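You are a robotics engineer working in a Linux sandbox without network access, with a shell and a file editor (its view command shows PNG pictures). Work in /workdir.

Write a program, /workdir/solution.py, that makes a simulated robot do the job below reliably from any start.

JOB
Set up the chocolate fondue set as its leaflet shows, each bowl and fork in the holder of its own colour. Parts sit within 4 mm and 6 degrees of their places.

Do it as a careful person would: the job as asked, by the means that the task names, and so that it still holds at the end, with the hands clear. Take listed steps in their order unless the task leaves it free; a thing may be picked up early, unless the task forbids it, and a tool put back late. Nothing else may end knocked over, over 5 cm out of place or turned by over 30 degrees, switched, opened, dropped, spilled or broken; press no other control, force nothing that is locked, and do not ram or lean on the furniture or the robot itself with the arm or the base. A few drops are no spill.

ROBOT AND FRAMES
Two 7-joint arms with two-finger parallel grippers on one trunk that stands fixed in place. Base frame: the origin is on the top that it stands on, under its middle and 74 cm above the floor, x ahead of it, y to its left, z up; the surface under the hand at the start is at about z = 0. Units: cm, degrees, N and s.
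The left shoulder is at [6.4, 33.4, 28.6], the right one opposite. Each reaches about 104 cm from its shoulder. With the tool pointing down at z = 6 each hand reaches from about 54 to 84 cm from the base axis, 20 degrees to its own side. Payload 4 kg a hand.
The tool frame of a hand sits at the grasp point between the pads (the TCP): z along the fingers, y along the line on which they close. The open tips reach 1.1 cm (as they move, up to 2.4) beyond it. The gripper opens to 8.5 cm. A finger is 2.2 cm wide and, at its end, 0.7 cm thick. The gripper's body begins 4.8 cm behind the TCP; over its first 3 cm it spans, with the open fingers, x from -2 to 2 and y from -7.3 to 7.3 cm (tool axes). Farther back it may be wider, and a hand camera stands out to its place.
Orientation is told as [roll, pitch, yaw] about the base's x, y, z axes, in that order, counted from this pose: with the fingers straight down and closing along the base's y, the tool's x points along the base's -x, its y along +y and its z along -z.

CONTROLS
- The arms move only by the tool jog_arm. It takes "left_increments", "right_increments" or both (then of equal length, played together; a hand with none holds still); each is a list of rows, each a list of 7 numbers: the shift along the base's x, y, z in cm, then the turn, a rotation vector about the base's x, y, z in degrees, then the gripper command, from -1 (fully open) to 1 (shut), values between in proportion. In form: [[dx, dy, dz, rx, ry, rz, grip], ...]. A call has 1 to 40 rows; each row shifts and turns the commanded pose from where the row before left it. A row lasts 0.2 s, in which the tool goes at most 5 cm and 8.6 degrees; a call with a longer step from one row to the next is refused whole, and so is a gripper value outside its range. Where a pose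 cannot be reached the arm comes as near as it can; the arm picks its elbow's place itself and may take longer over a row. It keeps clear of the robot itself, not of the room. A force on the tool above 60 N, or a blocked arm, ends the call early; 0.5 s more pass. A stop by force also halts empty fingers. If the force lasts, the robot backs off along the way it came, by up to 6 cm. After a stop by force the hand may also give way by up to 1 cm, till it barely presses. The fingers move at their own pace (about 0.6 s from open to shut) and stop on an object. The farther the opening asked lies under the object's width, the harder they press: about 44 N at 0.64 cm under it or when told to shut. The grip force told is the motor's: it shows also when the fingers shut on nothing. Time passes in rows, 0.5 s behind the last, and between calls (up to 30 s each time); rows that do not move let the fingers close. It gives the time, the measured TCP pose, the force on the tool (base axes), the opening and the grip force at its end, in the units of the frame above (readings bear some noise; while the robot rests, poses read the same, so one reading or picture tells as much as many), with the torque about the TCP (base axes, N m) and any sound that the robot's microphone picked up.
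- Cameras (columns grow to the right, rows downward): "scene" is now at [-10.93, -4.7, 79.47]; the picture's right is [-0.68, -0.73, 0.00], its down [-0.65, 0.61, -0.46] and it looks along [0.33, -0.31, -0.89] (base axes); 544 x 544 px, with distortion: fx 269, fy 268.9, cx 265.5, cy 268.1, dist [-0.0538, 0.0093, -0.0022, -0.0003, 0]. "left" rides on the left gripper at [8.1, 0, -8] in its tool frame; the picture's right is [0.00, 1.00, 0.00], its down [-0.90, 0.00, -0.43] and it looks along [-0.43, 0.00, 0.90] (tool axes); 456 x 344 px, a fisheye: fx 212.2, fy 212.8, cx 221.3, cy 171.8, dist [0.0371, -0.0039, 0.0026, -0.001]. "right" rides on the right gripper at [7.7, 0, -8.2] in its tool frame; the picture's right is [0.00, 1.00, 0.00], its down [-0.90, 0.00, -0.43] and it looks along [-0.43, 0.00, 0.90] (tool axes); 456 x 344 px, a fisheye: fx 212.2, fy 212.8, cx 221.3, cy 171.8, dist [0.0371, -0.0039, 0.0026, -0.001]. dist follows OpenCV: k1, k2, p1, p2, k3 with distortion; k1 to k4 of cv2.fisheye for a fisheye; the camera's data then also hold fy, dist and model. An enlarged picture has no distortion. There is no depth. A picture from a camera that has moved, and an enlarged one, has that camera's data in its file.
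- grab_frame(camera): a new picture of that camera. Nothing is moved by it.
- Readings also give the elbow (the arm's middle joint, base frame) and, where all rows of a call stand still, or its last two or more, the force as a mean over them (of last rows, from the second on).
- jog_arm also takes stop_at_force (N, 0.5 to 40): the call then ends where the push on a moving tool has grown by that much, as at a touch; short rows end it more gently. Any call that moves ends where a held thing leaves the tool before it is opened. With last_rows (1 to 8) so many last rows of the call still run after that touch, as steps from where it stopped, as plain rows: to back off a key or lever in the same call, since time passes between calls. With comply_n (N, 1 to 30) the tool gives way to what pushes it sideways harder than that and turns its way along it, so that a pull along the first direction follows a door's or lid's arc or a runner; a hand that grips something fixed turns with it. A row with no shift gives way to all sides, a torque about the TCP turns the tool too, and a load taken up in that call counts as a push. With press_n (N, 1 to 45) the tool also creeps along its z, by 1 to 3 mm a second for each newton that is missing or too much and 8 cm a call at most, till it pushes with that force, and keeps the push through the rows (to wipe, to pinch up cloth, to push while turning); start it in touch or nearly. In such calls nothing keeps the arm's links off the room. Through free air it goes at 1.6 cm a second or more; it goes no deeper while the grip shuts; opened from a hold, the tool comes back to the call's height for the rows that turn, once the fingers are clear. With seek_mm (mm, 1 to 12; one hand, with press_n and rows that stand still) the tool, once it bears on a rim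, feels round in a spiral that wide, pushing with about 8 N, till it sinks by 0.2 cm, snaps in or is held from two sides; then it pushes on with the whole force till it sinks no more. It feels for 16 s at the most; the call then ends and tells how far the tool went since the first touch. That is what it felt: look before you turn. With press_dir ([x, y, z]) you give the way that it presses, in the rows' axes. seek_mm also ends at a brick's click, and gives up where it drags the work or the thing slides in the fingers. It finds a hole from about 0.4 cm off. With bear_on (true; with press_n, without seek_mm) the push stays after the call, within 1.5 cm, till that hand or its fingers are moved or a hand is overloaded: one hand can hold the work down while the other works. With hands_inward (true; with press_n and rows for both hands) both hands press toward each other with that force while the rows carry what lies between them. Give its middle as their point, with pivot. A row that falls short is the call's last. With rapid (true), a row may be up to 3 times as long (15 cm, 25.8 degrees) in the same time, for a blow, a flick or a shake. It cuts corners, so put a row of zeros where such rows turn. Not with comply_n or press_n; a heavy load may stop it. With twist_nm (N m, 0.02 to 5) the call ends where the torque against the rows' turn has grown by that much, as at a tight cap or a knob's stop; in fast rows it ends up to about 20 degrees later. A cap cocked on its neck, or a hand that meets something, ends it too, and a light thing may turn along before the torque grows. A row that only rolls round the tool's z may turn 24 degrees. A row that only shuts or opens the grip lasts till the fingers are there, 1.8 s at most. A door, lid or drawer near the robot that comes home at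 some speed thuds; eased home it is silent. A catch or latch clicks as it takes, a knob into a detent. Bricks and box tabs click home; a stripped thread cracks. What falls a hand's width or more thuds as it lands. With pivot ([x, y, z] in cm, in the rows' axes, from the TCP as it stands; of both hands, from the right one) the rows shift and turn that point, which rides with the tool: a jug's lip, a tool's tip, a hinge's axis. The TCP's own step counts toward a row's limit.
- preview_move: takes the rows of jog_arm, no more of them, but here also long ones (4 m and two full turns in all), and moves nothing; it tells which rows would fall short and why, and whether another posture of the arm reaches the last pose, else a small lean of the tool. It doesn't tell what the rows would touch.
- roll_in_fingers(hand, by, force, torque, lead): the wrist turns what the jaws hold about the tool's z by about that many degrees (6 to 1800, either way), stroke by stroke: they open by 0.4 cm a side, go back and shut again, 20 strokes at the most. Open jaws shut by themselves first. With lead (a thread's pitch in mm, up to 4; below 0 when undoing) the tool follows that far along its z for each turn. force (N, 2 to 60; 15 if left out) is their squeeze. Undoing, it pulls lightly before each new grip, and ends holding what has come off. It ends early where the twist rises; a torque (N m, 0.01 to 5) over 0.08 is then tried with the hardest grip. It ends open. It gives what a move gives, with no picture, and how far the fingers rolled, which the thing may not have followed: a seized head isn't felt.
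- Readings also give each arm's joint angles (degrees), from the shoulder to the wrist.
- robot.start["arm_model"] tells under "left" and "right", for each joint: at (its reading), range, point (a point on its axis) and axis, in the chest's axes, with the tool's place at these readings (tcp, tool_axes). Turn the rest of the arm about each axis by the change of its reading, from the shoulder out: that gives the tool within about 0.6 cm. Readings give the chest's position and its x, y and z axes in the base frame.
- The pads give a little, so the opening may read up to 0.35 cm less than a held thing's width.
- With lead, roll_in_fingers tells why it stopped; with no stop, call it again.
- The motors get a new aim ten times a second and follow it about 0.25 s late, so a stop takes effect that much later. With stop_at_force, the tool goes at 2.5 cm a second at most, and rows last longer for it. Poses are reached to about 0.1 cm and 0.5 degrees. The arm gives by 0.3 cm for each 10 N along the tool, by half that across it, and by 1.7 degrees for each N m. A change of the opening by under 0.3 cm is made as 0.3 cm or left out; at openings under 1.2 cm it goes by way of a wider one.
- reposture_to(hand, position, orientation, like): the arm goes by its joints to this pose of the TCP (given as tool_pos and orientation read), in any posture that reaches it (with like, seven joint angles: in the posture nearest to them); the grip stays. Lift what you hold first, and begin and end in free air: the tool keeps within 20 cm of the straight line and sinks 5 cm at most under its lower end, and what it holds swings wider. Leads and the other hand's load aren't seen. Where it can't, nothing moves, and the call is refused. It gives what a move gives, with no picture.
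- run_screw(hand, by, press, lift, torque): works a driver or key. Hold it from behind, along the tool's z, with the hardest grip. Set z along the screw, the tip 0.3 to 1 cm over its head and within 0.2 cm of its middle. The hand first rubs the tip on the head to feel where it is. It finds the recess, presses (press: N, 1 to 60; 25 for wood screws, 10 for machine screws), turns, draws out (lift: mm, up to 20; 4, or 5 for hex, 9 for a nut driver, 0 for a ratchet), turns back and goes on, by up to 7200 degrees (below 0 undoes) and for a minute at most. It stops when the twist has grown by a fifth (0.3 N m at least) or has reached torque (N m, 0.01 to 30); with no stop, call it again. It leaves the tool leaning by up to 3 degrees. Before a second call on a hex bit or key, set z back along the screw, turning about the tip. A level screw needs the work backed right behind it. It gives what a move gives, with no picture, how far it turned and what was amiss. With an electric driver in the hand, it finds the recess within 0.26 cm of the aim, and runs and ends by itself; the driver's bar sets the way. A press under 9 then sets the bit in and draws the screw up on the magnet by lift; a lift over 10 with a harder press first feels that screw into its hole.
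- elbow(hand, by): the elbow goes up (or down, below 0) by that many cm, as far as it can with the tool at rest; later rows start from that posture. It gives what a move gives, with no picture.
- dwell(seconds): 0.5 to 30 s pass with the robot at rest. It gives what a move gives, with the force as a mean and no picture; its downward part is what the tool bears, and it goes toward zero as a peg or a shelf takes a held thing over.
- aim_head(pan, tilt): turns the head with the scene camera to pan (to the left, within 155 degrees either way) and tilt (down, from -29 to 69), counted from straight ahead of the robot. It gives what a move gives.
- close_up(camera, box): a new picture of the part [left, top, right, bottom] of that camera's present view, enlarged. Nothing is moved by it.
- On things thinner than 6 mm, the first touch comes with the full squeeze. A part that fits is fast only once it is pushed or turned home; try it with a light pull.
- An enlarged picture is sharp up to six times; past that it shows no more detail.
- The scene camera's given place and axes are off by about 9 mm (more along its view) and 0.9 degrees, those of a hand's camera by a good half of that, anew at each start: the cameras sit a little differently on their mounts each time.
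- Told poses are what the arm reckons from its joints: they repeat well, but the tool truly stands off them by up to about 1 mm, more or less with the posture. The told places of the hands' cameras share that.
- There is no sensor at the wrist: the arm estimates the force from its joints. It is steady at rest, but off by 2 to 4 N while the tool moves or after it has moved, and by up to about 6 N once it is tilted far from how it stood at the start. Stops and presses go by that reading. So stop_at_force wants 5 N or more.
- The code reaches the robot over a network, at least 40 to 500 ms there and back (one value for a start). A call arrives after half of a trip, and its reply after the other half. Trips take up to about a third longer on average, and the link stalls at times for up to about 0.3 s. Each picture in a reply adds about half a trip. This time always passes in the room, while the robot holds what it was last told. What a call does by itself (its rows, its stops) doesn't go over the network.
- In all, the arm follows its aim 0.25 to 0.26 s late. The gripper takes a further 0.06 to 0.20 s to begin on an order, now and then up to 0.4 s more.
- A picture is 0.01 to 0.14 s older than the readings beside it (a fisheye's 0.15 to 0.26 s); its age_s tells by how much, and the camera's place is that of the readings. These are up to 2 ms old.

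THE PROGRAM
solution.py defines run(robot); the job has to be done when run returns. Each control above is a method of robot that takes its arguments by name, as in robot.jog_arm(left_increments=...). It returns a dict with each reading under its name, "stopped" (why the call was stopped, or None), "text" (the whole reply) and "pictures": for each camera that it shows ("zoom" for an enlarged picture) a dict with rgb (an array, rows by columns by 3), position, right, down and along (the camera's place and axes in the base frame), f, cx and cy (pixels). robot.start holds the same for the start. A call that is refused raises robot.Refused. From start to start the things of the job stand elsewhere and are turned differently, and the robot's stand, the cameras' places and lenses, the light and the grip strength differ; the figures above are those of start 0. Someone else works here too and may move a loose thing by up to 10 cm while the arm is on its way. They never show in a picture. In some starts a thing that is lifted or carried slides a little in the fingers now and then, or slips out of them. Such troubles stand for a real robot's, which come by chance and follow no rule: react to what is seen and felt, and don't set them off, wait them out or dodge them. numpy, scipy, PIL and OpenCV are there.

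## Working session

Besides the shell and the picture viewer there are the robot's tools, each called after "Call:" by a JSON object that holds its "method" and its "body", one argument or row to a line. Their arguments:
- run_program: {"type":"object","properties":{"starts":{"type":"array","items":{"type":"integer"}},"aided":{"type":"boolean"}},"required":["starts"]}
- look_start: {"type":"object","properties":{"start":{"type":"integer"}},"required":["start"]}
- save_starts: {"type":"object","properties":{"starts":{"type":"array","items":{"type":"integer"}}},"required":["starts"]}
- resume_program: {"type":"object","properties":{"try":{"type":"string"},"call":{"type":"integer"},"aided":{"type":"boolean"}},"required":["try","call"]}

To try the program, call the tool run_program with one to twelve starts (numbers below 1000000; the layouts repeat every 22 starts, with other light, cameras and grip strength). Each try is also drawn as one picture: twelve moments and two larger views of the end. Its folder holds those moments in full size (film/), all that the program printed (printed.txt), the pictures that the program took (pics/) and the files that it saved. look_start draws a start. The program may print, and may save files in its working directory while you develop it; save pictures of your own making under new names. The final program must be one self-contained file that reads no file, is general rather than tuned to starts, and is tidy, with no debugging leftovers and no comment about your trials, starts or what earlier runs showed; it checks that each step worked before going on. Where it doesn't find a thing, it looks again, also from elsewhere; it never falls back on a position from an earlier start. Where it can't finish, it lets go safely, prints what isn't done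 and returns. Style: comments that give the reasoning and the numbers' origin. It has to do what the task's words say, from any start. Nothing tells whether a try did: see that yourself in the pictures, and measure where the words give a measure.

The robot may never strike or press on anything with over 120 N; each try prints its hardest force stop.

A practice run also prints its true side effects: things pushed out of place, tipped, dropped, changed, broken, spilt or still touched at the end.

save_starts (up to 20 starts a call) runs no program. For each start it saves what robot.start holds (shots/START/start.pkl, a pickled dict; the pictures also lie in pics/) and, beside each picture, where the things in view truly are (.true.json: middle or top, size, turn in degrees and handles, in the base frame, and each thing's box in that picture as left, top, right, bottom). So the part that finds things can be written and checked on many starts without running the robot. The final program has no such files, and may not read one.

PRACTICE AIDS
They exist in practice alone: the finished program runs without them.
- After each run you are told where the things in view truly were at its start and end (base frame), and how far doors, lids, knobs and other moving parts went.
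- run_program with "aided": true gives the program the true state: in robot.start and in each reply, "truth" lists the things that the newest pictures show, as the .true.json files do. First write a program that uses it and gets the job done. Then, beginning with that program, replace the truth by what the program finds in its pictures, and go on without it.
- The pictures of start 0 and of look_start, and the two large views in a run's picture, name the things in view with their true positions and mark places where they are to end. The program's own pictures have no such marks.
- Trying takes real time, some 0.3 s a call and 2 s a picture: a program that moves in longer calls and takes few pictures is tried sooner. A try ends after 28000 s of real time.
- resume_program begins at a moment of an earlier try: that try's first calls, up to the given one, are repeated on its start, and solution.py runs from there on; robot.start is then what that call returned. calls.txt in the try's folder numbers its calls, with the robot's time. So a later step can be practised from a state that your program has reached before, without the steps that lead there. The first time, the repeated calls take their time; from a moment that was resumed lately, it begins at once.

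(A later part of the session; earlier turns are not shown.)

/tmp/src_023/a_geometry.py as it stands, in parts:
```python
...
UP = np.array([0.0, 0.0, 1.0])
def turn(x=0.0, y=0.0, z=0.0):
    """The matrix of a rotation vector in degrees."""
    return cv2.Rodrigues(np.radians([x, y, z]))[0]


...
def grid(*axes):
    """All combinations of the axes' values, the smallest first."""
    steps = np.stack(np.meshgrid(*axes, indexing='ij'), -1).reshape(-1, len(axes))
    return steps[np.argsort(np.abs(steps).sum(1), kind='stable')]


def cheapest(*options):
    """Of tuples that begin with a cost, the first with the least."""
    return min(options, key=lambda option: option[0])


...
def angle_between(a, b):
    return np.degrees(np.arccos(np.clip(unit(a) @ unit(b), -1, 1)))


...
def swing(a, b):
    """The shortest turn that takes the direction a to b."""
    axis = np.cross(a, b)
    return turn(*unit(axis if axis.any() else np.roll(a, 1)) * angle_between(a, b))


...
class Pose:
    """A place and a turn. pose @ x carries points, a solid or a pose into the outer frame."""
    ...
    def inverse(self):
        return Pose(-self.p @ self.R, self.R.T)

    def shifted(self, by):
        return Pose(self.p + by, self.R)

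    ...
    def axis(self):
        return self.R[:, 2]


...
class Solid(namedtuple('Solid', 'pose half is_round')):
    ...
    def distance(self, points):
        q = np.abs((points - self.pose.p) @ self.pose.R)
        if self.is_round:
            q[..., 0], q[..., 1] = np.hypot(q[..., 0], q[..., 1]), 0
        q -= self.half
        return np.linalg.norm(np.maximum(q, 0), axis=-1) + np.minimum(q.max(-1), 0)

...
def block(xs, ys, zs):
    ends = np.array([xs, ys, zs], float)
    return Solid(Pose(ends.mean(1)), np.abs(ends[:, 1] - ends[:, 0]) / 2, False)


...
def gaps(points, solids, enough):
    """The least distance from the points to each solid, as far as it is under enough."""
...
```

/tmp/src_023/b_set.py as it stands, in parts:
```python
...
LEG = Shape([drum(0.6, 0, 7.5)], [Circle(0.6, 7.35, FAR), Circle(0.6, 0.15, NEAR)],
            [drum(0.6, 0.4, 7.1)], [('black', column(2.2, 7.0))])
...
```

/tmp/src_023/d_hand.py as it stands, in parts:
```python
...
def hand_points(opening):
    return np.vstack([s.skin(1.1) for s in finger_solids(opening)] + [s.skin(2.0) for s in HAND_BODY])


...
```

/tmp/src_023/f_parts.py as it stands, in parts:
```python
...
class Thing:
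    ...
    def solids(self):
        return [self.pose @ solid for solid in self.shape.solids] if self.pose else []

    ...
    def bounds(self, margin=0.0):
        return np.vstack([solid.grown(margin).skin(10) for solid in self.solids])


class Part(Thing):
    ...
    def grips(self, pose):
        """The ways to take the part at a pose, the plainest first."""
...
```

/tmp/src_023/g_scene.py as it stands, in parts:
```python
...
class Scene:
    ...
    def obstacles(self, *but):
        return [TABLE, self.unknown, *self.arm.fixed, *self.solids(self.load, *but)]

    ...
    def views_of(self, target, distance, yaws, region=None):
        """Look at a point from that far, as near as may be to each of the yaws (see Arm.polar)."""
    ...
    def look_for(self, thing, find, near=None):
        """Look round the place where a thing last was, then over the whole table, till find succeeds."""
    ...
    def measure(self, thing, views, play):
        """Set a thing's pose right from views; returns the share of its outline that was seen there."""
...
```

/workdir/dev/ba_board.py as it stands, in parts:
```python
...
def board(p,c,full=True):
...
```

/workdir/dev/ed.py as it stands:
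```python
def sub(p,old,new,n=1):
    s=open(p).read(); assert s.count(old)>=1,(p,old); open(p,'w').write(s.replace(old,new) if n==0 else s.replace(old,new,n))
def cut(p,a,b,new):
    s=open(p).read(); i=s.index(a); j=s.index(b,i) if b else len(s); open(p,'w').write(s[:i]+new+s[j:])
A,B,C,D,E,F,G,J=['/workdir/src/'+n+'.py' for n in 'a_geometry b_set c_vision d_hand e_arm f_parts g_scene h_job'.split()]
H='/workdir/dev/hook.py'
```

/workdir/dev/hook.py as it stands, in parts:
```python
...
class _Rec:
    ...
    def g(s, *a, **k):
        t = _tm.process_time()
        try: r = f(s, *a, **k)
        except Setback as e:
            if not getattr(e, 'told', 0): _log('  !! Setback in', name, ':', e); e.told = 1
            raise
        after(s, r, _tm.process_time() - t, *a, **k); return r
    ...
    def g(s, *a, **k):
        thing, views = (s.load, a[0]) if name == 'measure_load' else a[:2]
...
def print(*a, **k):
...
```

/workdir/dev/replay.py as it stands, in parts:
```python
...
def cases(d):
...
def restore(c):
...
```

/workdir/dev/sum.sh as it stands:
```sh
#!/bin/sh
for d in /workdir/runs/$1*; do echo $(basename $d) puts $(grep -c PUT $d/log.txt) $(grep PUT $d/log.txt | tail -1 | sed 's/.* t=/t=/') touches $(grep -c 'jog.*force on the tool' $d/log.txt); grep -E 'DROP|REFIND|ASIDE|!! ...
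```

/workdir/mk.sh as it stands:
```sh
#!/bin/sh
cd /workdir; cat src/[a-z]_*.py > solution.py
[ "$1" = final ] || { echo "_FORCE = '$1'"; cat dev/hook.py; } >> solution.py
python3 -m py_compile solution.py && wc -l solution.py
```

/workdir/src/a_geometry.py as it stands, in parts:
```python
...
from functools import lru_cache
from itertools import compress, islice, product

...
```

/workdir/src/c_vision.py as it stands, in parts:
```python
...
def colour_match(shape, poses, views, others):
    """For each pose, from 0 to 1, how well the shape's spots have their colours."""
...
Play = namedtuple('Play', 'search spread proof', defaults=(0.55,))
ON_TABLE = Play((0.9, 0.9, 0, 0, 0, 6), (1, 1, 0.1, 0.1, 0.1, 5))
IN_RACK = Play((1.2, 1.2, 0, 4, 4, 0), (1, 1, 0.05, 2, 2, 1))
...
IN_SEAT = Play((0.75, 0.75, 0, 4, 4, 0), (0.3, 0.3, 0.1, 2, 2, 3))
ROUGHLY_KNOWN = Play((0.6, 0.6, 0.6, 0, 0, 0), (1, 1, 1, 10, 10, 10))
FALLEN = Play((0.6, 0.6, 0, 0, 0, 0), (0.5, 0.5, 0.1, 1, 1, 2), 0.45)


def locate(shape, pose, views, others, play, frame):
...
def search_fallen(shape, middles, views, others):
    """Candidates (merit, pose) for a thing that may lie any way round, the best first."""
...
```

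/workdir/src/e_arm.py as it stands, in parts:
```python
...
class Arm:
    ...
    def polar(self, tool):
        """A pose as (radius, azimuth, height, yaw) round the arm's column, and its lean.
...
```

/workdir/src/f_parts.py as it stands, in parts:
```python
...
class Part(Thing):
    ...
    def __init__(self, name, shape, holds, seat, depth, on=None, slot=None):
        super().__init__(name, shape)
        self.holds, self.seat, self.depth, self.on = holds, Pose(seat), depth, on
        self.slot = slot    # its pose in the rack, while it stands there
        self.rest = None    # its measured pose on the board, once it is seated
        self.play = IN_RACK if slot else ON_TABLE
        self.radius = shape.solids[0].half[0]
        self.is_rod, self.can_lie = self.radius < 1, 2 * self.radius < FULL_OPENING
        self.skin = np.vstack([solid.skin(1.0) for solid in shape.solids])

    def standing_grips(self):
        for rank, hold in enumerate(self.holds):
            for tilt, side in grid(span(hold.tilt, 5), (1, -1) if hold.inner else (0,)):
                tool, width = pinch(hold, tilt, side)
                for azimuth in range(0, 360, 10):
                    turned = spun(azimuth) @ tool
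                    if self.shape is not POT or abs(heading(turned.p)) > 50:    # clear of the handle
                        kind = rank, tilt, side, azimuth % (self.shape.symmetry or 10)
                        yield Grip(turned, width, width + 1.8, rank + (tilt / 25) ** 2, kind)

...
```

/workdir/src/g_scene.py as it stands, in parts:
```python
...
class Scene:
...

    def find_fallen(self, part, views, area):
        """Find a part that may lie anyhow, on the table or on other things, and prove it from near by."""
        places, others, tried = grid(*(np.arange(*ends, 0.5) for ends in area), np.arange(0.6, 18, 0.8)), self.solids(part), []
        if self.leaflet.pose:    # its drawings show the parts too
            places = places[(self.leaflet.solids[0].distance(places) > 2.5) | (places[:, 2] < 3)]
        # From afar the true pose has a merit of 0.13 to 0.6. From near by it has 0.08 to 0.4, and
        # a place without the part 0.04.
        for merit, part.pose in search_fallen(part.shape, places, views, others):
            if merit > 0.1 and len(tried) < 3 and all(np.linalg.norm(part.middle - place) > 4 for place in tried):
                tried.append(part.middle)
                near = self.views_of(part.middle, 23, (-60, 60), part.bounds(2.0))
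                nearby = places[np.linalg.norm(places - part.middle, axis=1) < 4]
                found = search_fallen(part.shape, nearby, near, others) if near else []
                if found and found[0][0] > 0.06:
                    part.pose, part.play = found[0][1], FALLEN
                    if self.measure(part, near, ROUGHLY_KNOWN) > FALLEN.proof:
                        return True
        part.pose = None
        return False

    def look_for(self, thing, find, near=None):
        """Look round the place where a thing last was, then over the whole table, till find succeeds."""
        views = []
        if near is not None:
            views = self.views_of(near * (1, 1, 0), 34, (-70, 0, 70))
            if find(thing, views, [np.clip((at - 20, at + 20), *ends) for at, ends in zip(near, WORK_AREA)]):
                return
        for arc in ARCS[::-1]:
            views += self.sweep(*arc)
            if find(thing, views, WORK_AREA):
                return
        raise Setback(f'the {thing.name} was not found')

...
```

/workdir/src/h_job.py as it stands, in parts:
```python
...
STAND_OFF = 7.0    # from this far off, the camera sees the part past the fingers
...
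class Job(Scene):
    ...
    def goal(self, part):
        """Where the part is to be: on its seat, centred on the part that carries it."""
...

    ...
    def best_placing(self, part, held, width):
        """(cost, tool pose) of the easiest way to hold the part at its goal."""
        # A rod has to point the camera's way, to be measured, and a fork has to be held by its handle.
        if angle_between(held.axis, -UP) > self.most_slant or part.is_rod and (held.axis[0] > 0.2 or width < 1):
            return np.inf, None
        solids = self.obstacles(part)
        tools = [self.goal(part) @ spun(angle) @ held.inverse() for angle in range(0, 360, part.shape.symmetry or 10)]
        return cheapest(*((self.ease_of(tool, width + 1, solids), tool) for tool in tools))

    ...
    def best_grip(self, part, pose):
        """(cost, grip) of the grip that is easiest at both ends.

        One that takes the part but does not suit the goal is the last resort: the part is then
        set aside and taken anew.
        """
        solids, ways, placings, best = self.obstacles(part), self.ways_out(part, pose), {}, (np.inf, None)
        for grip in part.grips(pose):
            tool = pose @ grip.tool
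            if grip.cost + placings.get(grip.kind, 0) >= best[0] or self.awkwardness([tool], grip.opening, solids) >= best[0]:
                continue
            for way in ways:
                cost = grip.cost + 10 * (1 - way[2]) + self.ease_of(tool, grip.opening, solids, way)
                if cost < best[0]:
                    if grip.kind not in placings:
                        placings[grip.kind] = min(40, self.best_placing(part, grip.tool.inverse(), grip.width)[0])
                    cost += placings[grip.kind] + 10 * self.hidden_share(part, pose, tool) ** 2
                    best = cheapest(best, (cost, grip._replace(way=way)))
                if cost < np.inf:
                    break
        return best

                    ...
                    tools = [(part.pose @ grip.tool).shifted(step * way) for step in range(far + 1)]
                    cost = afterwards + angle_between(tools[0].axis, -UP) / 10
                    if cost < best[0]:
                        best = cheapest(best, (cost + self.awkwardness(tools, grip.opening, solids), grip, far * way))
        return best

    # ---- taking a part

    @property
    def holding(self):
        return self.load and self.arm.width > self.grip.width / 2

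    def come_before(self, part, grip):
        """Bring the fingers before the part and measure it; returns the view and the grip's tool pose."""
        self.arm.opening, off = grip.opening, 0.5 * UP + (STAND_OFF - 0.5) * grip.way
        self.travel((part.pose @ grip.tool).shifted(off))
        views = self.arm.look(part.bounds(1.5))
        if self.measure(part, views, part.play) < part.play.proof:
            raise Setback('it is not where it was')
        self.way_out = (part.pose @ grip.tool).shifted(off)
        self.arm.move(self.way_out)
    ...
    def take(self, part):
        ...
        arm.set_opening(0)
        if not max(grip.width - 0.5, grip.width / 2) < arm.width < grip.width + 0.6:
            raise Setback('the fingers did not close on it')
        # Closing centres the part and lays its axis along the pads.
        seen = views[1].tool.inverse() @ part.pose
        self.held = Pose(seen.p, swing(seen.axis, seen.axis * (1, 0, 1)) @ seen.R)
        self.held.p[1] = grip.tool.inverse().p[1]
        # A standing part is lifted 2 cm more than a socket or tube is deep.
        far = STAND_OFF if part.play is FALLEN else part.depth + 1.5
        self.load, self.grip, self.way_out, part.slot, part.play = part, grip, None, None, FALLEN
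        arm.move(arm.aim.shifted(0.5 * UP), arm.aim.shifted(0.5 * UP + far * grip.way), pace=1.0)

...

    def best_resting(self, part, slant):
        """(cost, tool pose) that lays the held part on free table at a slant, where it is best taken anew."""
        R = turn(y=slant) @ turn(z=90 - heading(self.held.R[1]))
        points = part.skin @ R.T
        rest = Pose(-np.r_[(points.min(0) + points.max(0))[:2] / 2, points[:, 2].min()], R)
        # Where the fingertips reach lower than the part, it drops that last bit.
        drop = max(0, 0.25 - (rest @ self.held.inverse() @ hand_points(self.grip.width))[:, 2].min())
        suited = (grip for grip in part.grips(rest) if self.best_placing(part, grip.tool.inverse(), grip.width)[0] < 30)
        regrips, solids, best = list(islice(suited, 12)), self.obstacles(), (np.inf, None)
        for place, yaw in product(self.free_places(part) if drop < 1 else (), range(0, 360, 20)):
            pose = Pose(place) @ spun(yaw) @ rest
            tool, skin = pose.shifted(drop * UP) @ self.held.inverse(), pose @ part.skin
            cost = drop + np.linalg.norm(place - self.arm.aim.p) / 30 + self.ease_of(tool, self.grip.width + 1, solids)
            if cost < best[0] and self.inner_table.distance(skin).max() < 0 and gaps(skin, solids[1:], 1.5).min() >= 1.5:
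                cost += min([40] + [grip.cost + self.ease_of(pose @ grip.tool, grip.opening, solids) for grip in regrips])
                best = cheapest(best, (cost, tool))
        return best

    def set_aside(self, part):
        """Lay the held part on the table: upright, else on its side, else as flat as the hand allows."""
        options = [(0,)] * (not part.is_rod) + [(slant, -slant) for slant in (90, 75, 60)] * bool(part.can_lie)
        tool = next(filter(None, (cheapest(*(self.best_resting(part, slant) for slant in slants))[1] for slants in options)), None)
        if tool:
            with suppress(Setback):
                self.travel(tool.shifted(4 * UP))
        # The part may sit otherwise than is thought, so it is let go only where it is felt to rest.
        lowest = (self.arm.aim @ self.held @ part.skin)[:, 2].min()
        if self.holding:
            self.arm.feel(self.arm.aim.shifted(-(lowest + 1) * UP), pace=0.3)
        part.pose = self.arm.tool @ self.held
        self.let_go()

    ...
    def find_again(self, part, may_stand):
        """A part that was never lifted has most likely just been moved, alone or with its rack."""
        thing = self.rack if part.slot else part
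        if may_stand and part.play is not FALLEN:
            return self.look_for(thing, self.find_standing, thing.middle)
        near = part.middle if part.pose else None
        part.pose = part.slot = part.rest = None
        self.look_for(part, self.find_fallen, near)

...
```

View /tmp/a.png

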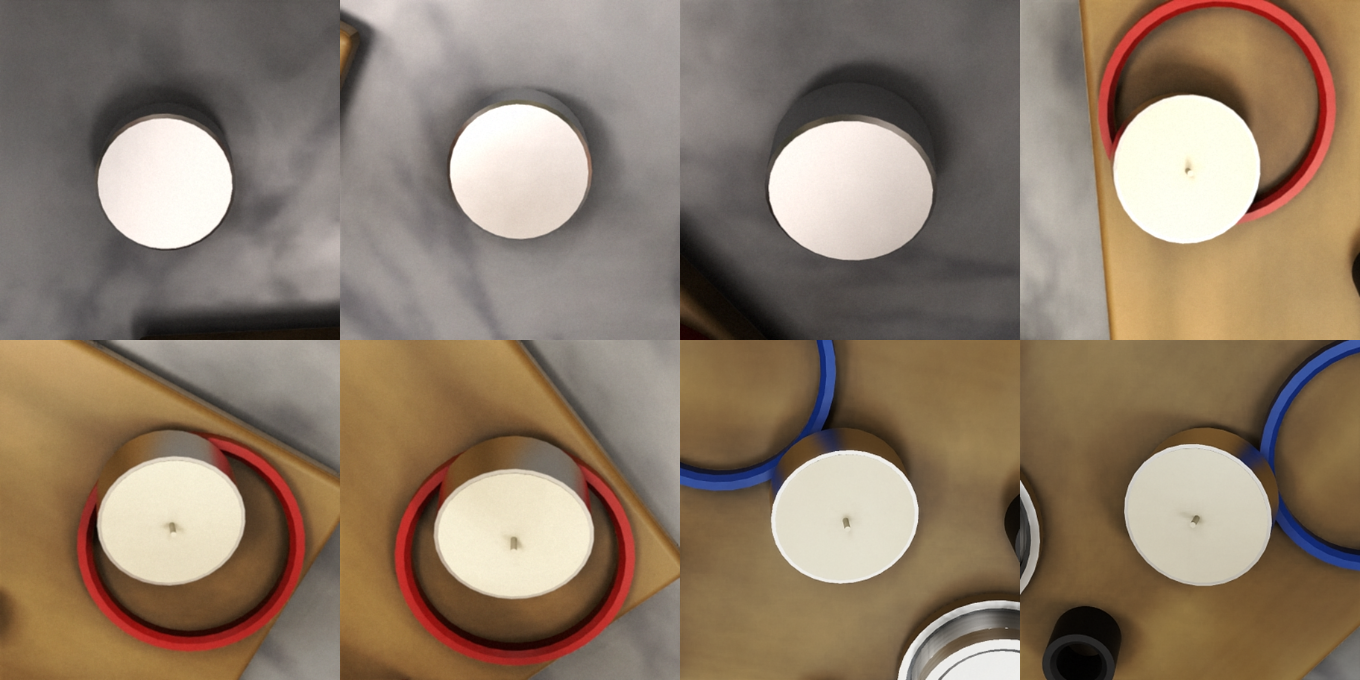

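```bash
cd /workdir; cat > /tmp/e.py <<'E'
import sys;sys.path.insert(0,'dev')
from ed import *
sub(C,'''FALLEN = Play((0.6, 0.6, 0, 0, 0, 0), (0.5, 0.5, 0.1, 1, 1, 2), 0.45)
''','''FALLEN = Play((0.6, 0.6, 0, 0, 0, 0), (0.5, 0.5, 0.1, 1, 1, 2), 0.45)
LYING_FLAT = FALLEN._replace(spread=(0.5, 0.5, 0.005, 0.02, 0.02, 2))
''')
sub(F,'''        self.slot = slot    # its pose in the rack, while it stands there
''','''        self.home = self.slot = slot    # its pose in the rack; slot only while it stands there
''')
cut(G,"    def find_fallen(","    def look_for(",'''    def close_views(self, part):
        return self.views_of(part.middle, 23, (-60, 60), part.bounds(2.0))

    def lay_flat(self, part, views):
        """A rod that touches only the table lies quite flat, which is surer than pictures tell."""
        body = part.solids[0].pose
        if part.is_rod and body.p[2] < 1.2 and gaps(part.pose @ part.skin, self.solids(part), 1).min() > 0.4:
            flat = Pose((*body.p[:2], part.radius), swing(body.axis, body.axis * (1, 1, 0)) @ body.R)
            part.pose, part.play = flat @ body.inverse() @ part.pose, LYING_FLAT
            self.measure(part, views, part.play)

    def shows_in_holder(self, part, pose, views):
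        part.pose = pose
        return (bool(views) and self.measure(part, views, IN_SEAT) > 0.72 and np.linalg.norm(part.pose.p - pose.p) < 0.4
                and colour_match(part.shape, [part.pose], views, self.solids(part))[0] > 0.6)

    def find_fallen(self, part, views, area):
        """Find a part that may lie anyhow, on the table or on other things, and prove it from near by."""
        places, others, tried = grid(*(np.arange(*ends, 0.5) for ends in area), np.arange(0.6, 18, 0.8)), self.solids(part), []
        if self.leaflet.pose:    # its drawings show the parts too
            places = places[(self.leaflet.solids[0].distance(places) > 2.5) | (places[:, 2] < 3)]
        part.play = FALLEN
        # From afar the true pose has a merit of 0.13 to 0.6. From near by it has 0.08 to 0.4, and
        # a place without the part 0.04.
        for merit, part.pose in search_fallen(part.shape, places, views, others):
            if merit > 0.1 and len(tried) < 3 and all(np.linalg.norm(part.middle - place) > 4 for place in tried):
                tried.append(part.middle)
                near = self.close_views(part)
                nearby = places[np.linalg.norm(places - part.middle, axis=1) < 4]
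                found = search_fallen(part.shape, nearby, near, others) if near else []
                if found and found[0][0] > 0.06:
                    part.pose = found[0][1]
                    if self.measure(part, near, ROUGHLY_KNOWN) > FALLEN.proof:
                        self.lay_flat(part, near)
                        return True
        # It may have fallen right into a holder of its own colour, where that search overlooks it.
        for pose in [self.board.pose @ part.seat] + ([self.rack.pose @ part.home] if part.home else []):
            if self.shows_in_holder(part, pose, views) and self.shows_in_holder(part, pose, self.close_views(part)):
                return True
        part.pose = None
        return False

''')
sub(J,"far = STAND_OFF if part.play is FALLEN else part.depth + 1.5","far = part.depth + 1.5 if part.is_untouched else STAND_OFF")
sub(J,"if may_stand and part.play is not FALLEN:","if may_stand and part.is_untouched:")
sub(F,'''    def standing_grips(self):''','''    @property
    def is_untouched(self):
        return self.play in (IN_RACK, ON_TABLE)

    def standing_grips(self):''')
sub(J,'''        # A rod has to point the camera's way, to be measured, and a fork has to be held by its handle.
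        if angle_between(held.axis, -UP) > self.most_slant or part.is_rod and (held.axis[0] > 0.2 or width < 1):
''','''        # A rod has to point the camera's way, to be measured, and a fork has to be held by its handle.
        most_slant = 85 if part.shape is LEG else self.most_slant    # a short rod keeps its holder in sight
        if angle_between(held.axis, -UP) > most_slant or part.is_rod and (held.axis[0] > 0.2 or width < 1):
''')
sub(J,'''                        placings[grip.kind] = min(40, self.best_placing(part, grip.tool.inverse(), grip.width)[0])
''','''                        held = grip.tool.inverse()
                        # The hand can lean far only one way, and that way has to right the part.
                        resort = 40 if part.is_rod or held.axis[0] < -0.1 else 55
                        placings[grip.kind] = min(resort, self.best_placing(part, held, grip.width)[0])
''')
sub(J,'''                cost += min([40] + [grip.cost''','''                # Failing these, a far place is better: there the hand can lean both ways.
                cost += min([50 - self.arm.polar(tool)[0][0] / 4] + [grip.cost''')
cut(J,"    def set_aside(","        if tool:",'''    def set_aside(self, part):
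        """Lay the held part on the table, as near to upright as the hand allows."""
        # A round part tips upright from 50 degrees, and onto its side from 70 to 110.
        slants = (90, 75, 60) if part.is_rod else (0, 30, 45, 90, 75, 105, 180) if part.can_lie else (0,)
        tools = (cheapest(self.best_resting(part, slant), self.best_resting(part, -slant))[1] for slant in slants)
        tool = next(filter(None, tools), None)
''')
E
python3 /tmp/e.py; cat > /tmp/fl.py <<'E'
import sys;sys.path.insert(0,'/workdir/dev')
from replay import *
# simulate the regrasp planning only
d,n=sys.argv[1],int(sys.argv[2])
c=[c for c in cases(d) if c['kind']=='measure' and c['n']==n][-1]; j,t,V=restore(c); j.measure(t,V,ROUGHLY_KNOWN); j.lay_flat(t,V)
j.inner_table=block((5,43),(-76,j.inner_table.pose.p[1]+j.inner_table.half[1]),(-1,20))
for k in range(5):
    t0=time.time(); cost,g=j.best_grip(t,t.pose)
    if t.shape is LEG:
        f=t.pose@Pose(2*LEG.solids[0].pose.p,turn(x=180)); cost,g,t.pose=cheapest((cost,g,t.pose),(*j.best_grip(t,f),f))
    print(t.name,t.pose.p,'tilt %.0f'%angle_between(t.pose.axis,UP),'cost %.1f'%cost,g and (g.kind,round(angle_between(g.tool.axis,-UP)),j.arm.polar(t.pose@g.tool)[0]),'cpu %.1f'%(time.time()-t0))
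    if not g or cost<40: break
    j.load,j.grip,j.held=t,g,g.tool.inverse(); j.arm.aim=(t.pose@g.tool).shifted(7*UP); t0=time.time()
    for s in (90,75,60) if t.is_rod else (0,30,45,90,75,105,180):
        co,tool=cheapest(j.best_resting(t,s),j.best_resting(t,-s))
        if tool: break
    j.load=None
    if not tool: print('no rest'); break
    p=tool@j.held; print('  aside',s,'%.1f'%co,p.p,'cpu %.1f'%(time.time()-t0))
    end=0 if s<=50 else 180 if s==180 else 90; h=t.shape.solids[0].pose.p[2]; mid=(p@t.shape.solids[0]).pose.p
    R=swing(p.axis,UP if end==0 else -UP if end==180 else p.axis*(1,1,0))@p.R
    t.pose=Pose((*mid[:2],t.radius if end==90 else h),R)@Pose((0,0,-h))
E
for a in "024_start15 177" "024_start13 174" "024_start16 244" "024_start13 523" "024_start19 369"; do python3 /tmp/fl.py $a; echo; done
```

```text
leg 2 [ 31.06 -10.51   0.64] tilt 90 cost 50.2 ((np.float64(1.2), 0, 0.4, 180, np.int64(18), 0), 72, array([ 36.37,  37.06,   2.93, -45.26])) cpu 1.4
  aside 90 41.1 [ 35.13 -57.99   0.65] cpu 2.3
leg 2 [ 35.13 -57.99   0.6 ] tilt 90 cost 45.7 ((np.float64(1.2), 0.7, 0.4, 180, np.int64(36), 0), 54, array([ 45.15, -40.55,   2.83,   0.55])) cpu 1.4
  aside 90 39.1 [ 35.13 -57.99   0.65] cpu 2.2
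leg 2 [ 35.13 -57.99   0.6 ] tilt 90 cost 45.7 ((np.float64(1.2), 0.7, 0.4, 180, np.int64(36), 0), 54, array([ 45.15, -40.55,   2.83,   0.55])) cpu 1.4
  aside 90 39.1 [ 35.13 -57.99   0.65] cpu 2.3
leg 2 [ 35.13 -57.99   0.6 ] tilt 90 cost 45.7 ((np.float64(1.2), 0.7, 0.4, 180, np.int64(36), 0), 54, array([ 45.15, -40.55,   2.83,   0.55])) cpu 1.4
  aside 90 39.1 [ 35.13 -57.99   0.65] cpu 2.3
leg 2 [ 35.13 -57.99   0.6 ] tilt 90 cost 45.7 ((np.float64(1.2), 0.7, 0.4, 180, np.int64(36), 0), 54, array([ 45.15, -40.55,   2.83,   0.55])) cpu 1.3
  aside 90 39.1 [ 35.13 -57.99   0.65] cpu 2.3

leg 2 [ 30.68 -19.11   0.6 ] tilt 90 cost 22.0 ((np.float64(1.2), 1.15, 0.4, 0, np.int64(-9), 0), 81, array([ 31.72,  15.6 ,   2.79, 121.98])) cpu 2.1

leg 2 [ 22.75 -19.53   0.6 ] tilt 90 cost 52.1 ((np.float64(1.2), -0.7, 0.4, 180, np.int64(18), 0), 72, array([ 22.18,  34.79,   2.87, -64.78])) cpu 1.2
  aside 90 41.1 [ 39.35 -63.02   0.65] cpu 2.1
leg 2 [ 39.35 -63.02   0.6 ] tilt 90 cost 9.7 ((np.float64(1.2), 0.7, 0.4, 0, np.int64(-27), 0), 63, array([ 41.79, -34.36,   2.88, -65.64])) cpu 1.7

blue bowl [  6.7  -23.39   2.85] tilt 176 cost 91.0 ((np.float64(5.4), -0.7, 0.9, 240, np.int64(36), 0), 142, array([10.08, 88.41,  3.46, 48.39])) cpu 0.3
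  aside 180 41.8 [ 40.   -18.67   3.2 ] cpu 12.3
blue bowl [ 40.   -18.67   3.2 ] tilt 180 cost 81.9 ((np.float64(5.4), -0.7, 0, 90, np.int64(-27), 0), 153, array([ 36.9 ,  22.77,   4.74, -84.79])) cpu 1.6
  aside 105 40.7 [ 41.55 -18.67   3.4 ] cpu 11.3
blue bowl [ 41.6  -18.67   2.7 ] tilt 90 cost 50.8 ((np.float64(5.4), 0.7, 0.9, 0, np.int64(-18), 12), 72, array([ 35.72,  24.16,   4.04, -24.16])) cpu 0.8
  aside 30 1.4 [ 31.39 -18.15   1.35] cpu 3.0
blue bowl [ 32.   -18.67   0.  ] tilt 0 cost 1.0 ((0, np.int64(10), np.int64(0), 0), 10, array([29.86, 28.89,  3.29,  4.07])) cpu 0.7

blue bowl [ 21.56 -39.62   4.32] tilt 90 cost 65.8 ((np.float64(5.4), -0.7, 0, 0, np.int64(18), 0), 108, array([ 15.83, -21.08,   6.59, -28.87])) cpu 0.3
  aside 90 12.4 [ 31.5  -70.65   2.68] cpu 15.0
blue bowl [ 31.5  -70.65   2.7 ] tilt 90 cost 14.7 ((np.float64(5.4), 0.7, 0, 0, np.int64(-54), -12), 36, array([ 45.16, -60.38,   4.74,  80.38])) cpu 2.3
```

```bash
cd /workdir; cat > /tmp/e.py <<'E'
import sys;sys.path.insert(0,'dev')
from ed import *
sub(J,'''    def best_resting(''','''    def regrips(self, part, rest):
        """For each lean of the hand, one grip that takes the part from the table and suits the goal."""
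        found = {}
        for grip in part.grips(rest):
            tool = rest @ grip.tool
            lean = round(10 * tool.R[2, 0])
            if (lean not in found and (tool @ hand_points(grip.opening))[:, 2].min() > -0.1
                    and self.best_placing(part, grip.tool.inverse(), grip.width)[0] < 30):
                found[lean] = grip
        return found.values()

    def best_resting(''')
cut(J,"        suited = (grip for","        for place, yaw in product(self.free","        regrips, solids, best = self.regrips(part, rest), self.obstacles(), (np.inf, None)\n")
sub(A,"compress, islice, product","compress, product")
E
python3 /tmp/e.py; for a in "024_start15 177"  "024_start16 244" "024_start13 523" "024_start19 369" "019_start12 350" "019_start12 456"; do python3 /tmp/fl.py $a 2>&1 | sed 's/np\.[a-z0-9]*//g'; echo; done; grep -h REFIND runs/019_start12/log.txt | cut -c1-80 | head -5
```

```text
leg 2 [ 31.06 -10.51   0.64] tilt 90 cost 50.2 (((1.2), 0, 0.4, 180, (18), 0), 72, array([ 36.37,  37.06,   2.93, -45.26])) cpu 1.5
  aside 90 10.7 [ 37.35 -64.1    0.65] cpu 1.7
leg 2 [ 37.35 -64.1    0.6 ] tilt 90 cost 8.7 (((1.2), 0.7, 0.4, 0, (-18), 0), 72, array([ 40.86, -37.44,   2.87, -62.56])) cpu 1.6

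leg 2 [ 22.75 -19.53   0.6 ] tilt 90 cost 52.1 (((1.2), -0.7, 0.4, 180, (18), 0), 72, array([ 22.18,  34.79,   2.87, -64.78])) cpu 1.2
  aside 90 11.0 [ 38.12 -62.57   0.65] cpu 2.1
leg 2 [ 38.12 -62.57   0.6 ] tilt 90 cost 9.5 (((1.2), 0.7, 0.4, 0, (-27), 0), 63, array([ 42.73, -34.04,   2.88, -85.96])) cpu 1.4

blue bowl [  6.7  -23.39   2.85] tilt 176 cost 91.0 (((5.4), -0.7, 0.9, 240, (36), 0), 142, array([10.08, 88.41,  3.46, 48.39])) cpu 0.3
  aside 180 41.8 [ 40.   -18.67   3.2 ] cpu 25.6
blue bowl [ 40.   -18.67   3.2 ] tilt 180 cost 81.9 (((5.4), -0.7, 0, 90, (-27), 0), 153, array([ 36.9 ,  22.77,   4.74, -84.79])) cpu 1.5
  aside 105 40.7 [ 41.55 -18.67   3.4 ] cpu 24.4
blue bowl [ 41.6  -18.67   2.7 ] tilt 90 cost 50.8 (((5.4), 0.7, 0.9, 0, (-18), 12), 72, array([ 35.72,  24.16,   4.04, -24.16])) cpu 0.8
  aside 30 1.5 [ 31.39 -18.15   1.35] cpu 17.3
blue bowl [ 32.   -18.67   0.  ] tilt 0 cost 1.0 ((0, (10), (0), 0), 10, array([29.86, 28.89,  3.29,  4.07])) cpu 0.7

blue bowl [ 21.56 -39.62   4.32] tilt 90 cost 65.8 (((5.4), -0.7, 0, 0, (18), 0), 108, array([ 15.83, -21.08,   6.59, -28.87])) cpu 0.3
  aside 90 39.8 [ 30.8  -72.59   2.68] cpu 34.7
blue bowl [ 30.8  -72.59   2.7 ] tilt 90 cost 49.8 (((5.4), -0.7, 0.9, 0, (-9), 0), 81, array([ 45.67, -57.9 ,   3.98,  -2.1 ])) cpu 0.8
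  aside 30 1.8 [ 30.8  -71.2    1.42] cpu 29.6
blue bowl [ 30.  -71.2   0. ] tilt 0 cost 2.2 ((0, (25), (0), 0), 25, array([ 45.42, -58.1 ,   3.41, -28.11])) cpu 1.6

blue fork [ 39.41 -71.75   0.6 ] tilt 90 cost 7.9 (((1.2), 0.7, 0.4, 0, (-36), 0), 54, array([ 47.8 , -66.1 ,   2.83,  85.61])) cpu 0.8

Traceback (most recent call last):
  File "/tmp/fl.py", line 5, in <module>
    c=[c for c in cases(d) if c['kind']=='measure' and c['n']==n][-1]; j,t,V=restore(c); j.measure(t,V,ROUGHLY_KNOWN); j.lay_flat(t,V)
      ~~~~~~~~~~~~~~~~~~~~~~~~~~~~~~~~~~~~~~~~~~~~~~~~~~~~~~~~~~~^^^^
IndexError: list index out of range

  REFIND blue fork True #317 [ 19.4  -22.86   2.7 ] tilt 97.7 [] cpu 4.5
  REFIND blue fork True #350 [ 39.41 -71.75   0.67] tilt 90.3 [] cpu 5.4
  REFIND red fork True #422 [17.28 -2.06  0.5 ] tilt 89.7 [([24.0, -6.0, 0.6], 9
  REFIND red fork True #457 [ 39.17 -71.63   0.67] tilt 90.4 [([31.9, -74.4, 0.6
  REFIND yellow fork True #510 [ 38.93 -40.71   4.18] tilt 84.4 [([33.7, -35.2, 
```

```bash
cd /workdir; cat > /tmp/e.py <<'E'
import sys;sys.path.insert(0,'dev')
from ed import *
sub(J,"        regrips, solids, best = self.regrips(part, rest), self.obstacles(), (np.inf, None)\n","        regrips, solids, best = () if slant % 90 else self.regrips(part, rest), self.obstacles(), (np.inf, None)\n")
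E
python3 /tmp/e.py; ./mk.sh 'leg 2|ring|^pot$|lid'
```

```text
1836 solution.py
```

Call:
{"method": "run_program", "body": {
  "starts": [13,15,16,19],
  "aided": true
}}

```text
start 13: the program ran to its end; ended at 1160 s after 539 calls; force stops 0; side effects: none; picture: runs/025_start13/film.png
truly, at the start (base frame, cm): fondue board middle [25.6, -40.8, 3.8], turned 93.0 degrees; burner cup middle [7.5, -52.3, 1.1], turned 149.0 degrees; tea light middle [41.7, -56.4, 0.8], turned -130.0 degrees; stand leg middle [19.6, -21.0, 4.6], turned 90.0 degrees; stand leg middle [19.6, -16.0, 4.6], turned 90.0 degrees; stand leg middle [19.6, -11.0, 4.6], turned 90.0 degrees; pot ring middle [22.7, -71.2, 0.9], turned 90.0 degrees; fondue pot middle [8.6, -66.0, 3.3], turned -17.0 degrees; fondue pot lid middle [37.4, -69.0, 1.8], turned -91.0 degrees; green dip bowl middle [42.2, -39.6, 1.6], turned 78.0 degrees; green fondue fork middle [14.9, -18.3, 8.5], turned 90.0 degrees; yellow dip bowl middle [41.8, -30.8, 1.6], turned 6.0 degrees; yellow fondue fork middle [14.9, -13.7, 8.5], turned 90.0 degrees; red dip bowl middle [35.8, -7.9, 1.6], turned 54.0 degrees; red fondue fork middle [14.9, -9.1, 8.5], turned 90.0 degrees; blue dip bowl middle [6.9, -17.5, 1.6], turned -163.0 degrees
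truly, at the end (base frame, cm): fondue board middle [25.6, -40.8, 3.8], turned 93.0 degrees; burner cup middle [25.6, -40.7, 2.7], turned -100.0 degrees; tea light middle [25.6, -40.8, 3.8], turned -119.0 degrees; stand leg middle [27.9, -36.1, 5.4], turned 73.0 degrees; stand leg middle [20.3, -41.1, 5.4], turned -31.0 degrees; stand leg middle [28.4, -45.2, 5.4], turned 73.0 degrees; pot ring middle [25.5, -40.7, 8.8], turned 93.0 degrees; fondue pot middle [28.0, -40.5, 12.4], turned 93.0 degrees; fondue pot lid middle [25.7, -40.5, 16.9], turned -64.0 degrees; green dip bowl middle [32.6, -30.8, 3.2], turned 100.0 degrees; green fondue fork middle [26.6, -29.2, 9.3], turned 44.0 degrees; yellow dip bowl middle [17.6, -31.7, 3.2], turned 25.0 degrees; yellow fondue fork middle [22.7, -29.5, 9.4], turned 43.0 degrees; red dip bowl middle [33.6, -49.8, 3.2], turned 93.0 degrees; red fondue fork middle [28.2, -51.8, 9.4], turned 3.0 degrees; blue dip bowl middle [18.6, -50.7, 3.2], turned -24.0 degrees
The fondue set is set up.

start 15: the program ran to its end; ended at 945 s after 535 calls; force stops 0; side effects: none; picture: runs/025_start15/film.png
truly, at the start (base frame, cm): fondue board middle [29.8, -42.1, 3.8], turned 171.0 degrees; burner cup middle [27.7, -59.7, 1.1], turned 96.0 degrees; tea light middle [40.7, -61.2, 0.8], turned -136.0 degrees; stand leg middle [14.0, -21.0, 4.6], turned 96.0 degrees; stand leg middle [13.5, -16.1, 4.6], turned 96.0 degrees; stand leg middle [13.0, -11.1, 4.6], turned 96.0 degrees; pot ring middle [22.7, -71.2, 0.9], turned 90.0 degrees; fondue pot middle [7.9, -66.6, 3.3], turned 0.0 degrees; fondue pot lid middle [38.2, -73.0, 1.8], turned -67.0 degrees; green dip bowl middle [39.6, -8.1, 1.6],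 turned -17.0 degrees; green fondue fork middle [9.0, -18.8, 8.5], turned 96.0 degrees; yellow dip bowl middle [29.6, -7.6, 1.6], turned 115.0 degrees; yellow fondue fork middle [8.5, -14.3, 8.5], turned 96.0 degrees; red dip bowl middle [41.3, -23.8, 1.6], turned 106.0 degrees; red fondue fork middle [8.1, -9.7, 8.5], turned 96.0 degrees; blue dip bowl middle [21.5, -3.2, 1.6], turned 89.0 degrees
truly, at the end (base frame, cm): fondue board middle [29.8, -42.1, 3.8], turned 171.0 degrees; burner cup middle [29.8, -42.0, 2.7], turned 168.0 degrees; tea light middle [29.7, -42.1, 3.8], turned -107.0 degrees; stand leg middle [29.0, -47.2, 5.4], turned 148.0 degrees; pot ring middle [29.8, -42.0, 8.8], turned 171.0 degrees; fondue pot middle [30.2, -39.7, 12.4], turned 171.0 degrees; fondue pot lid middle [29.8, -42.1, 16.9], turned -29.0 degrees; green dip bowl middle [21.6, -33.1, 3.2], turned 6.0 degrees; green fondue fork middle [18.9, -38.2, 9.4], turned -68.0 degrees; yellow dip bowl middle [19.2, -48.1, 3.2], turned 7.0 degrees; yellow fondue fork middle [18.6, -41.8, 9.3], turned -26.0 degrees; red dip bowl middle [40.3, -36.1, 3.2], turned 143.0 degrees; red fondue fork middle [40.9, -42.3, 9.3], turned -41.0 degrees; blue dip bowl middle [38.0, -51.0, 3.2], turned 68.0 degrees; blue fondue fork middle [41.0, -45.8, 9.4], turned -9.0 degrees; fork stand middle [10.9, -16.3, 2.9], turned 96.0 degrees
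The fondue set is set up.

start 16: the program ran to its end; ended at 944 s after 513 calls; force stops 0; side effects: none; picture: runs/025_start16/film.png
truly, at the start (base frame, cm): fondue board middle [25.3, -40.1, 3.8], turned 89.0 degrees; burner cup middle [3.9, -42.1, 1.1], turned -79.0 degrees; tea light middle [41.6, -47.8, 0.8], turned 160.0 degrees; stand leg middle [18.6, -19.4, 4.6], turned 81.0 degrees; stand leg middle [19.4, -14.5, 4.6], turned 81.0 degrees; stand leg middle [20.2, -9.6, 4.6], turned 81.0 degrees; pot ring middle [23.5, -71.1, 0.9], turned 98.0 degrees; fondue pot middle [10.4, -64.0, 3.3], turned 2.0 degrees; fondue pot lid middle [37.7, -70.8, 1.8], turned 91.0 degrees; green dip bowl middle [41.6, -29.3, 1.6], turned -170.0 degrees; green fondue fork middle [14.4, -16.0, 8.5], turned 81.0 degrees; yellow dip bowl middle [44.8, -20.3, 1.6], turned 56.0 degrees; yellow fondue fork middle [15.1, -11.5, 8.5], turned 81.0 degrees; red dip bowl middle [28.5, -16.8, 1.6], turned 163.0 degrees; red fondue fork middle [15.9, -6.9, 8.5], turned 81.0 degrees; blue dip bowl middle [36.3, -5.1, 1.6], turned 69.0 degrees
truly, at the end (base frame, cm): fondue board middle [25.3, -40.1, 3.8], turned 89.0 degrees; burner cup middle [25.3, -40.1, 2.7], turned -27.0 degrees; tea light middle [25.3, -40.1, 3.8], turned 138.0 degrees; stand leg middle [27.9, -35.7, 5.4], turned 70.0 degrees; stand leg middle [19.9, -33.8, 2.2], turned 126.0 degrees; stand leg middle [27.9, -44.6, 5.4], turned 40.0 degrees; pot ring middle [23.5, -71.1, 0.9], turned 98.0 degrees; fondue pot middle [10.4, -64.0, 3.3], turned 2.0 degrees; fondue pot lid middle [37.7, -70.8, 1.8], turned 91.0 degrees; green dip bowl middle [33.0, -30.6, 3.2], turned -165.0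 degrees; green fondue fork middle [27.5, -29.2, 9.4], turned 29.0 degrees; yellow dip bowl middle [18.0, -30.5, 3.2], turned 51.0 degrees; yellow fondue fork middle [23.4, -28.5, 9.3], turned 21.0 degrees; red dip bowl middle [32.8, -49.6, 3.2], turned 99.0 degrees; red fondue fork middle [26.9, -51.7, 9.3], turned -28.0 degrees; blue dip bowl middle [17.8, -49.5, 3.2], turned 84.0 degrees
Not done: leg 2, pot ring, pot, lid

start 19: the program ran to its end; ended at 1127 s after 590 calls; force stops 0; side effects: none; picture: runs/025_start19/film.png
truly, at the start (base frame, cm): fondue board middle [24.3, -34.5, 3.8], turned 86.0 degrees; burner cup middle [40.3, -42.5, 1.1], turned 0.0 degrees; tea light middle [33.1, -53.9, 0.8], turned 102.0 degrees; stand leg middle [15.7, -9.9, 4.6], turned 84.0 degrees; stand leg middle [16.3, -4.9, 4.6], turned 84.0 degrees; stand leg middle [16.8, 0.1, 4.6], turned 84.0 degrees; pot ring middle [22.0, -62.5, 0.9], turned 94.0 degrees; fondue pot middle [7.5, -58.1, 3.3], turned -175.0 degrees; fondue pot lid middle [37.9, -65.8, 1.8], turned -36.0 degrees; green dip bowl middle [35.1, -9.0, 1.6], turned 33.0 degrees; green fondue fork middle [11.3, -6.7, 8.5], turned 84.0 degrees; yellow dip bowl middle [28.6, 3.3, 1.6], turned 149.0 degrees; yellow fondue fork middle [11.8, -2.1, 8.5], turned 84.0 degrees; red dip bowl middle [5.2, -23.0, 1.6], turned 117.0 degrees; red fondue fork middle [12.3, 2.5, 8.5], turned 84.0 degrees; blue dip bowl middle [41.7, -18.5, 1.6], turned -154.0 degrees
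truly, at the end (base frame, cm): fondue board middle [24.3, -34.5, 3.8], turned 86.0 degrees; burner cup middle [24.4, -34.5, 2.7], turned 9.0 degrees; tea light middle [24.4, -34.5, 3.8], turned 140.0 degrees; stand leg middle [27.2, -30.2, 5.4], turned 86.0 degrees; stand leg middle [19.1, -34.2, 5.4], turned 79.0 degrees; stand leg middle [26.6, -39.2, 5.4], turned 56.0 degrees; pot ring middle [24.3, -34.5, 8.8], turned -154.0 degrees; fondue pot middle [26.7, -34.9, 12.4], turned 80.0 degrees; fondue pot lid middle [31.4, -44.8, 4.5], turned 58.0 degrees; green dip bowl middle [32.6, -25.6, 3.2], turned 7.0 degrees; green fondue fork middle [26.8, -23.2, 9.3], turned 27.0 degrees; yellow dip bowl middle [17.6, -24.5, 3.2], turned -116.0 degrees; yellow fondue fork middle [23.3, -23.2, 9.4], turned 39.0 degrees; red dip bowl middle [31.2, -44.6, 3.2], turned 45.0 degrees; red fondue fork middle [25.7, -45.6, 9.3], turned -33.0 degrees; blue dip bowl middle [16.2, -43.5, 3.2], turned 145.0 degrees
Not done: lid
```

```bash
cd /workdir; dev/sum.sh 025 165 | uniq | grep -v FORCED | head -110
```

```text
025_start13 puts 16 t=1159 touches 15
   [leg 2 #90]  DROP
   [leg 2 #90]  REFIND leg 2 True #118 [ 16.2 -19.76 1.48] tilt 90.2 [([27.9, -36.1, 5.4], 0), ([19.7, -18.3, 1.4], 90), ([19.6, -11.0, 4.6], 0)] cpu 8.9
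   [leg 2 #118]  !! Setback in hover : it cannot be set in as it is held
   [leg 2 #118]  ASIDE -90 11.5 [ 39.35 -14.83 1.26] tilt 90.0 cpu 1.0
   [leg 2 #118]  REFIND leg 2 True #151 [ 40.9 -22.15 0.6 ] tilt 90.0 [([27.9, -36.1, 5.4], 0), ([40.2, -18.4, 0.6], 90), ([19.6, -11.0, 4.6], 0)] cpu 6.5
   [pot ring #201]  DROP
   [pot ring #201]  REFIND pot ring True #229 [ 29.81 -50.98 4.05] tilt 27.8 [([30.2, -51.1, 4.9], 28)] cpu 6.1
   [pot #336 []  DROP
   [pot #336 []  REFIND pot True #371 [ 11.64 -70.87 -0.04] tilt 0.6 [([9.8, -72.3, 3.3], 0)] cpu 3.1
   [lid #394 []  DROP
   [lid #394 []  REFIND lid True #422 [ 36.29 -57.69 0.43] tilt 6.6 [([36.3, -57.9, 2.3], 6)] cpu 5.5
025_start15 puts 16 t=944 touches 14
   [leg 2 #92]  DROP
   [leg 2 #92]  REFIND leg 2 True #121 [ 22.31 -18.98 0.6 ] tilt 90.0 [([25.7, -38.8, 5.4], 0), ([26.1, -19.5, 0.6], 90), ([13.0, -11.1, 4.6], 0)] cpu 7.9
   [leg 2 #121]  !! Setback in hover : it cannot be set in as it is held
   [leg 2 #121]  ASIDE -90 11.0 [ 38.12 -64.03 0.89] tilt 90.0 cpu 1.0
   [leg 2 #121]  REFIND leg 2 True #154 [ 41.93 -57.62 0.6 ] tilt 90.0 [([25.7, -38.8, 5.4], 0), ([40.0, -60.8, 0.6], 90), ([13.0, -11.1, 4.6], 0)] cpu 6.3
   [pot ring #198]  DROP
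   [pot ring #198]  REFIND pot ring True #227 [ 31.64 -63.02 0.01] tilt 0.1 [([31.6, -62.9, 0.9], 0)] cpu 6.1
   [pot #332 []  DROP
   [pot #332 []  REFIND pot True #367 [ 9.96 -66.9 -0.02] tilt 0.2 [([7.6, -67.1, 3.3], 0)] cpu 2.9
   [lid #387 []  DROP
   [lid #387 []  REFIND lid True #415 [ 38.03 -73.01 0.06] tilt 0.1 [([38.1, -72.9, 1.8], 0)] cpu 6.1
025_start16 puts 12 t=944 touches 14
   [leg 2 #95]  DROP
   [leg 2 #95]  REFIND leg 2 True #123 [ 24.31 -26.47 0.59] tilt 90.1 [([27.9, -35.7, 5.4], 0), ([27.4, -24.6, 0.6], 90), ([20.2, -9.6, 4.6], 0)] cpu 9.0
   [leg 2 #123]  !! Setback in hover : it cannot be set in as it is held
   [leg 2 #123]  ASIDE -90 11.0 [ 38.12 -62.56 0.84] tilt 90.0 cpu 1.2
   [leg 2 #123]  REFIND leg 2 True #156 [ 41.9 -56.03 0.6 ] tilt 90.0 [([27.9, -35.7, 5.4], 0), ([40.0, -59.3, 0.6], 90), ([20.2, -9.6, 4.6], 0)] cpu 5.2
   [leg 2 #156]  !! Setback in take : it is not where it was
   [leg 2 #156]  REFIND leg 2 True #183 [ 45.41 -49.59 0.27] tilt 74.2 [([27.9, -35.7, 5.4], 0), ([43.6, -52.9, 0.6], 90), ([20.2, -9.6, 4.6], 0)] cpu 7.4
   [leg 2 #183]  !! Setback in hover : it is not seen in the fingers
   [leg 2 #183]  REFIND leg 2 False #219 None [([27.9, -35.7, 5.4], 0), ([19.9, -33.8, 2.2], 90), ([20.2, -9.6, 4.6], 0)] cpu 7.1
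   [leg 2 #183]  REFIND leg 2 False #240 None [([27.9, -35.7, 5.4], 0), ([19.9, -33.8, 2.2], 90), ([20.2, -9.6, 4.6], 0)] cpu 22.9
   [leg 2 #183]  REFIND leg 2 False #263 None [([27.9, -35.7, 5.4], 0), ([19.9, -33.8, 2.2], 90), ([20.2, -9.6, 4.6], 0)] cpu 27.5
   [leg 2 #183]  !! Setback in look_for : the leg 2 was not found
   [leg 2 #183]  REFIND leg 2 False #289 None [([27.9, -35.7, 5.4], 0), ([19.9, -33.8, 2.2], 90), ([20.2, -9.6, 4.6], 0)] cpu 21.8
   [leg 2 #183]  REFIND leg 2 False #312 None [([27.9, -35.7, 5.4], 0), ([19.9, -33.8, 2.2], 90), ([20.2, -9.6, 4.6], 0)] cpu 26.9
   [leg 2 #183]  !! Setback in look_for : the leg 2 was not found
   [leg 2 #183]  !! GONE leg 2
025_start19 puts 15 t=1127 touches 14
   [leg 2 #86]  DROP
   [leg 2 #86]  REFIND leg 2 True #114 [16.37 -4.89 0.76] tilt 0.3 [([27.2, -30.2, 5.4], 0), ([16.3, -4.8, 4.6], 0), ([16.8, 0.1, 4.6], 0)] cpu 13.0
   [pot ring #157]  DROP
   [pot ring #157]  REFIND pot ring True #186 [ 35.02 -40.2 0.87] tilt 10.5 [([35.2, -40.2, 1.8], 10)] cpu 5.3
   [pot #290 []  DROP
   [pot #290 []  REFIND pot True #320 [ 14.03 -70.64 -0.05] tilt 0.9 [([14.3, -68.3, 3.3], 0)] cpu 3.0
   [lid #340 []  DROP
   [lid #340 []  REFIND lid True #368 [ 31.33 -44.7 5.24] tilt 166.0 [([31.4, -44.8, 4.5], 179)] cpu 6.2
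   [lid #368 no]  !! Setback in take : there is no room to take it
   [lid #368 no]  REFIND lid True #386 [ 31.31 -44.69 5.54] tilt 167.6 [([31.4, -44.8, 4.5], 179)] cpu 6.4
   [lid #386 no]  !! Setback in take : there is no room to take it
   [lid #386 no]  REFIND lid False #404 None [([31.4, -44.8, 4.5], 179)] cpu 7.1
   [lid #386 no]  REFIND lid True #426 [ 31.25 -44.73 5.71] tilt 170.7 [([31.4, -44.8, 4.5], 179)] cpu 10.8
   [lid #426 no]  !! Setback in take : there is no room to take it
   [lid #426 no]  REFIND lid True #444 [ 31.27 -44.7 6.25] tilt 174.3 [([31.4, -44.8, 4.5], 179)] cpu 7.0
   [lid #444 no]  !! Setback in take : there is no room to take it
   [lid #444 no]  REFIND lid True #462 [ 31.33 -44.75 4.74] tilt 1.2 [([31.4, -44.8, 4.5], 179)] cpu 7.4
   [lid #462 []  !! Setback in take : the fingers did not close on it
   [lid #462 []  REFIND lid True #489 [ 31.3 -44.69 6.11] tilt 173.9 [([31.4, -44.8, 4.5], 179)] cpu 7.7
   [lid #489 no]  !! Setback in take : there is no room to take it
   [lid #489 no]  !! GAVE UP lid t=952
```

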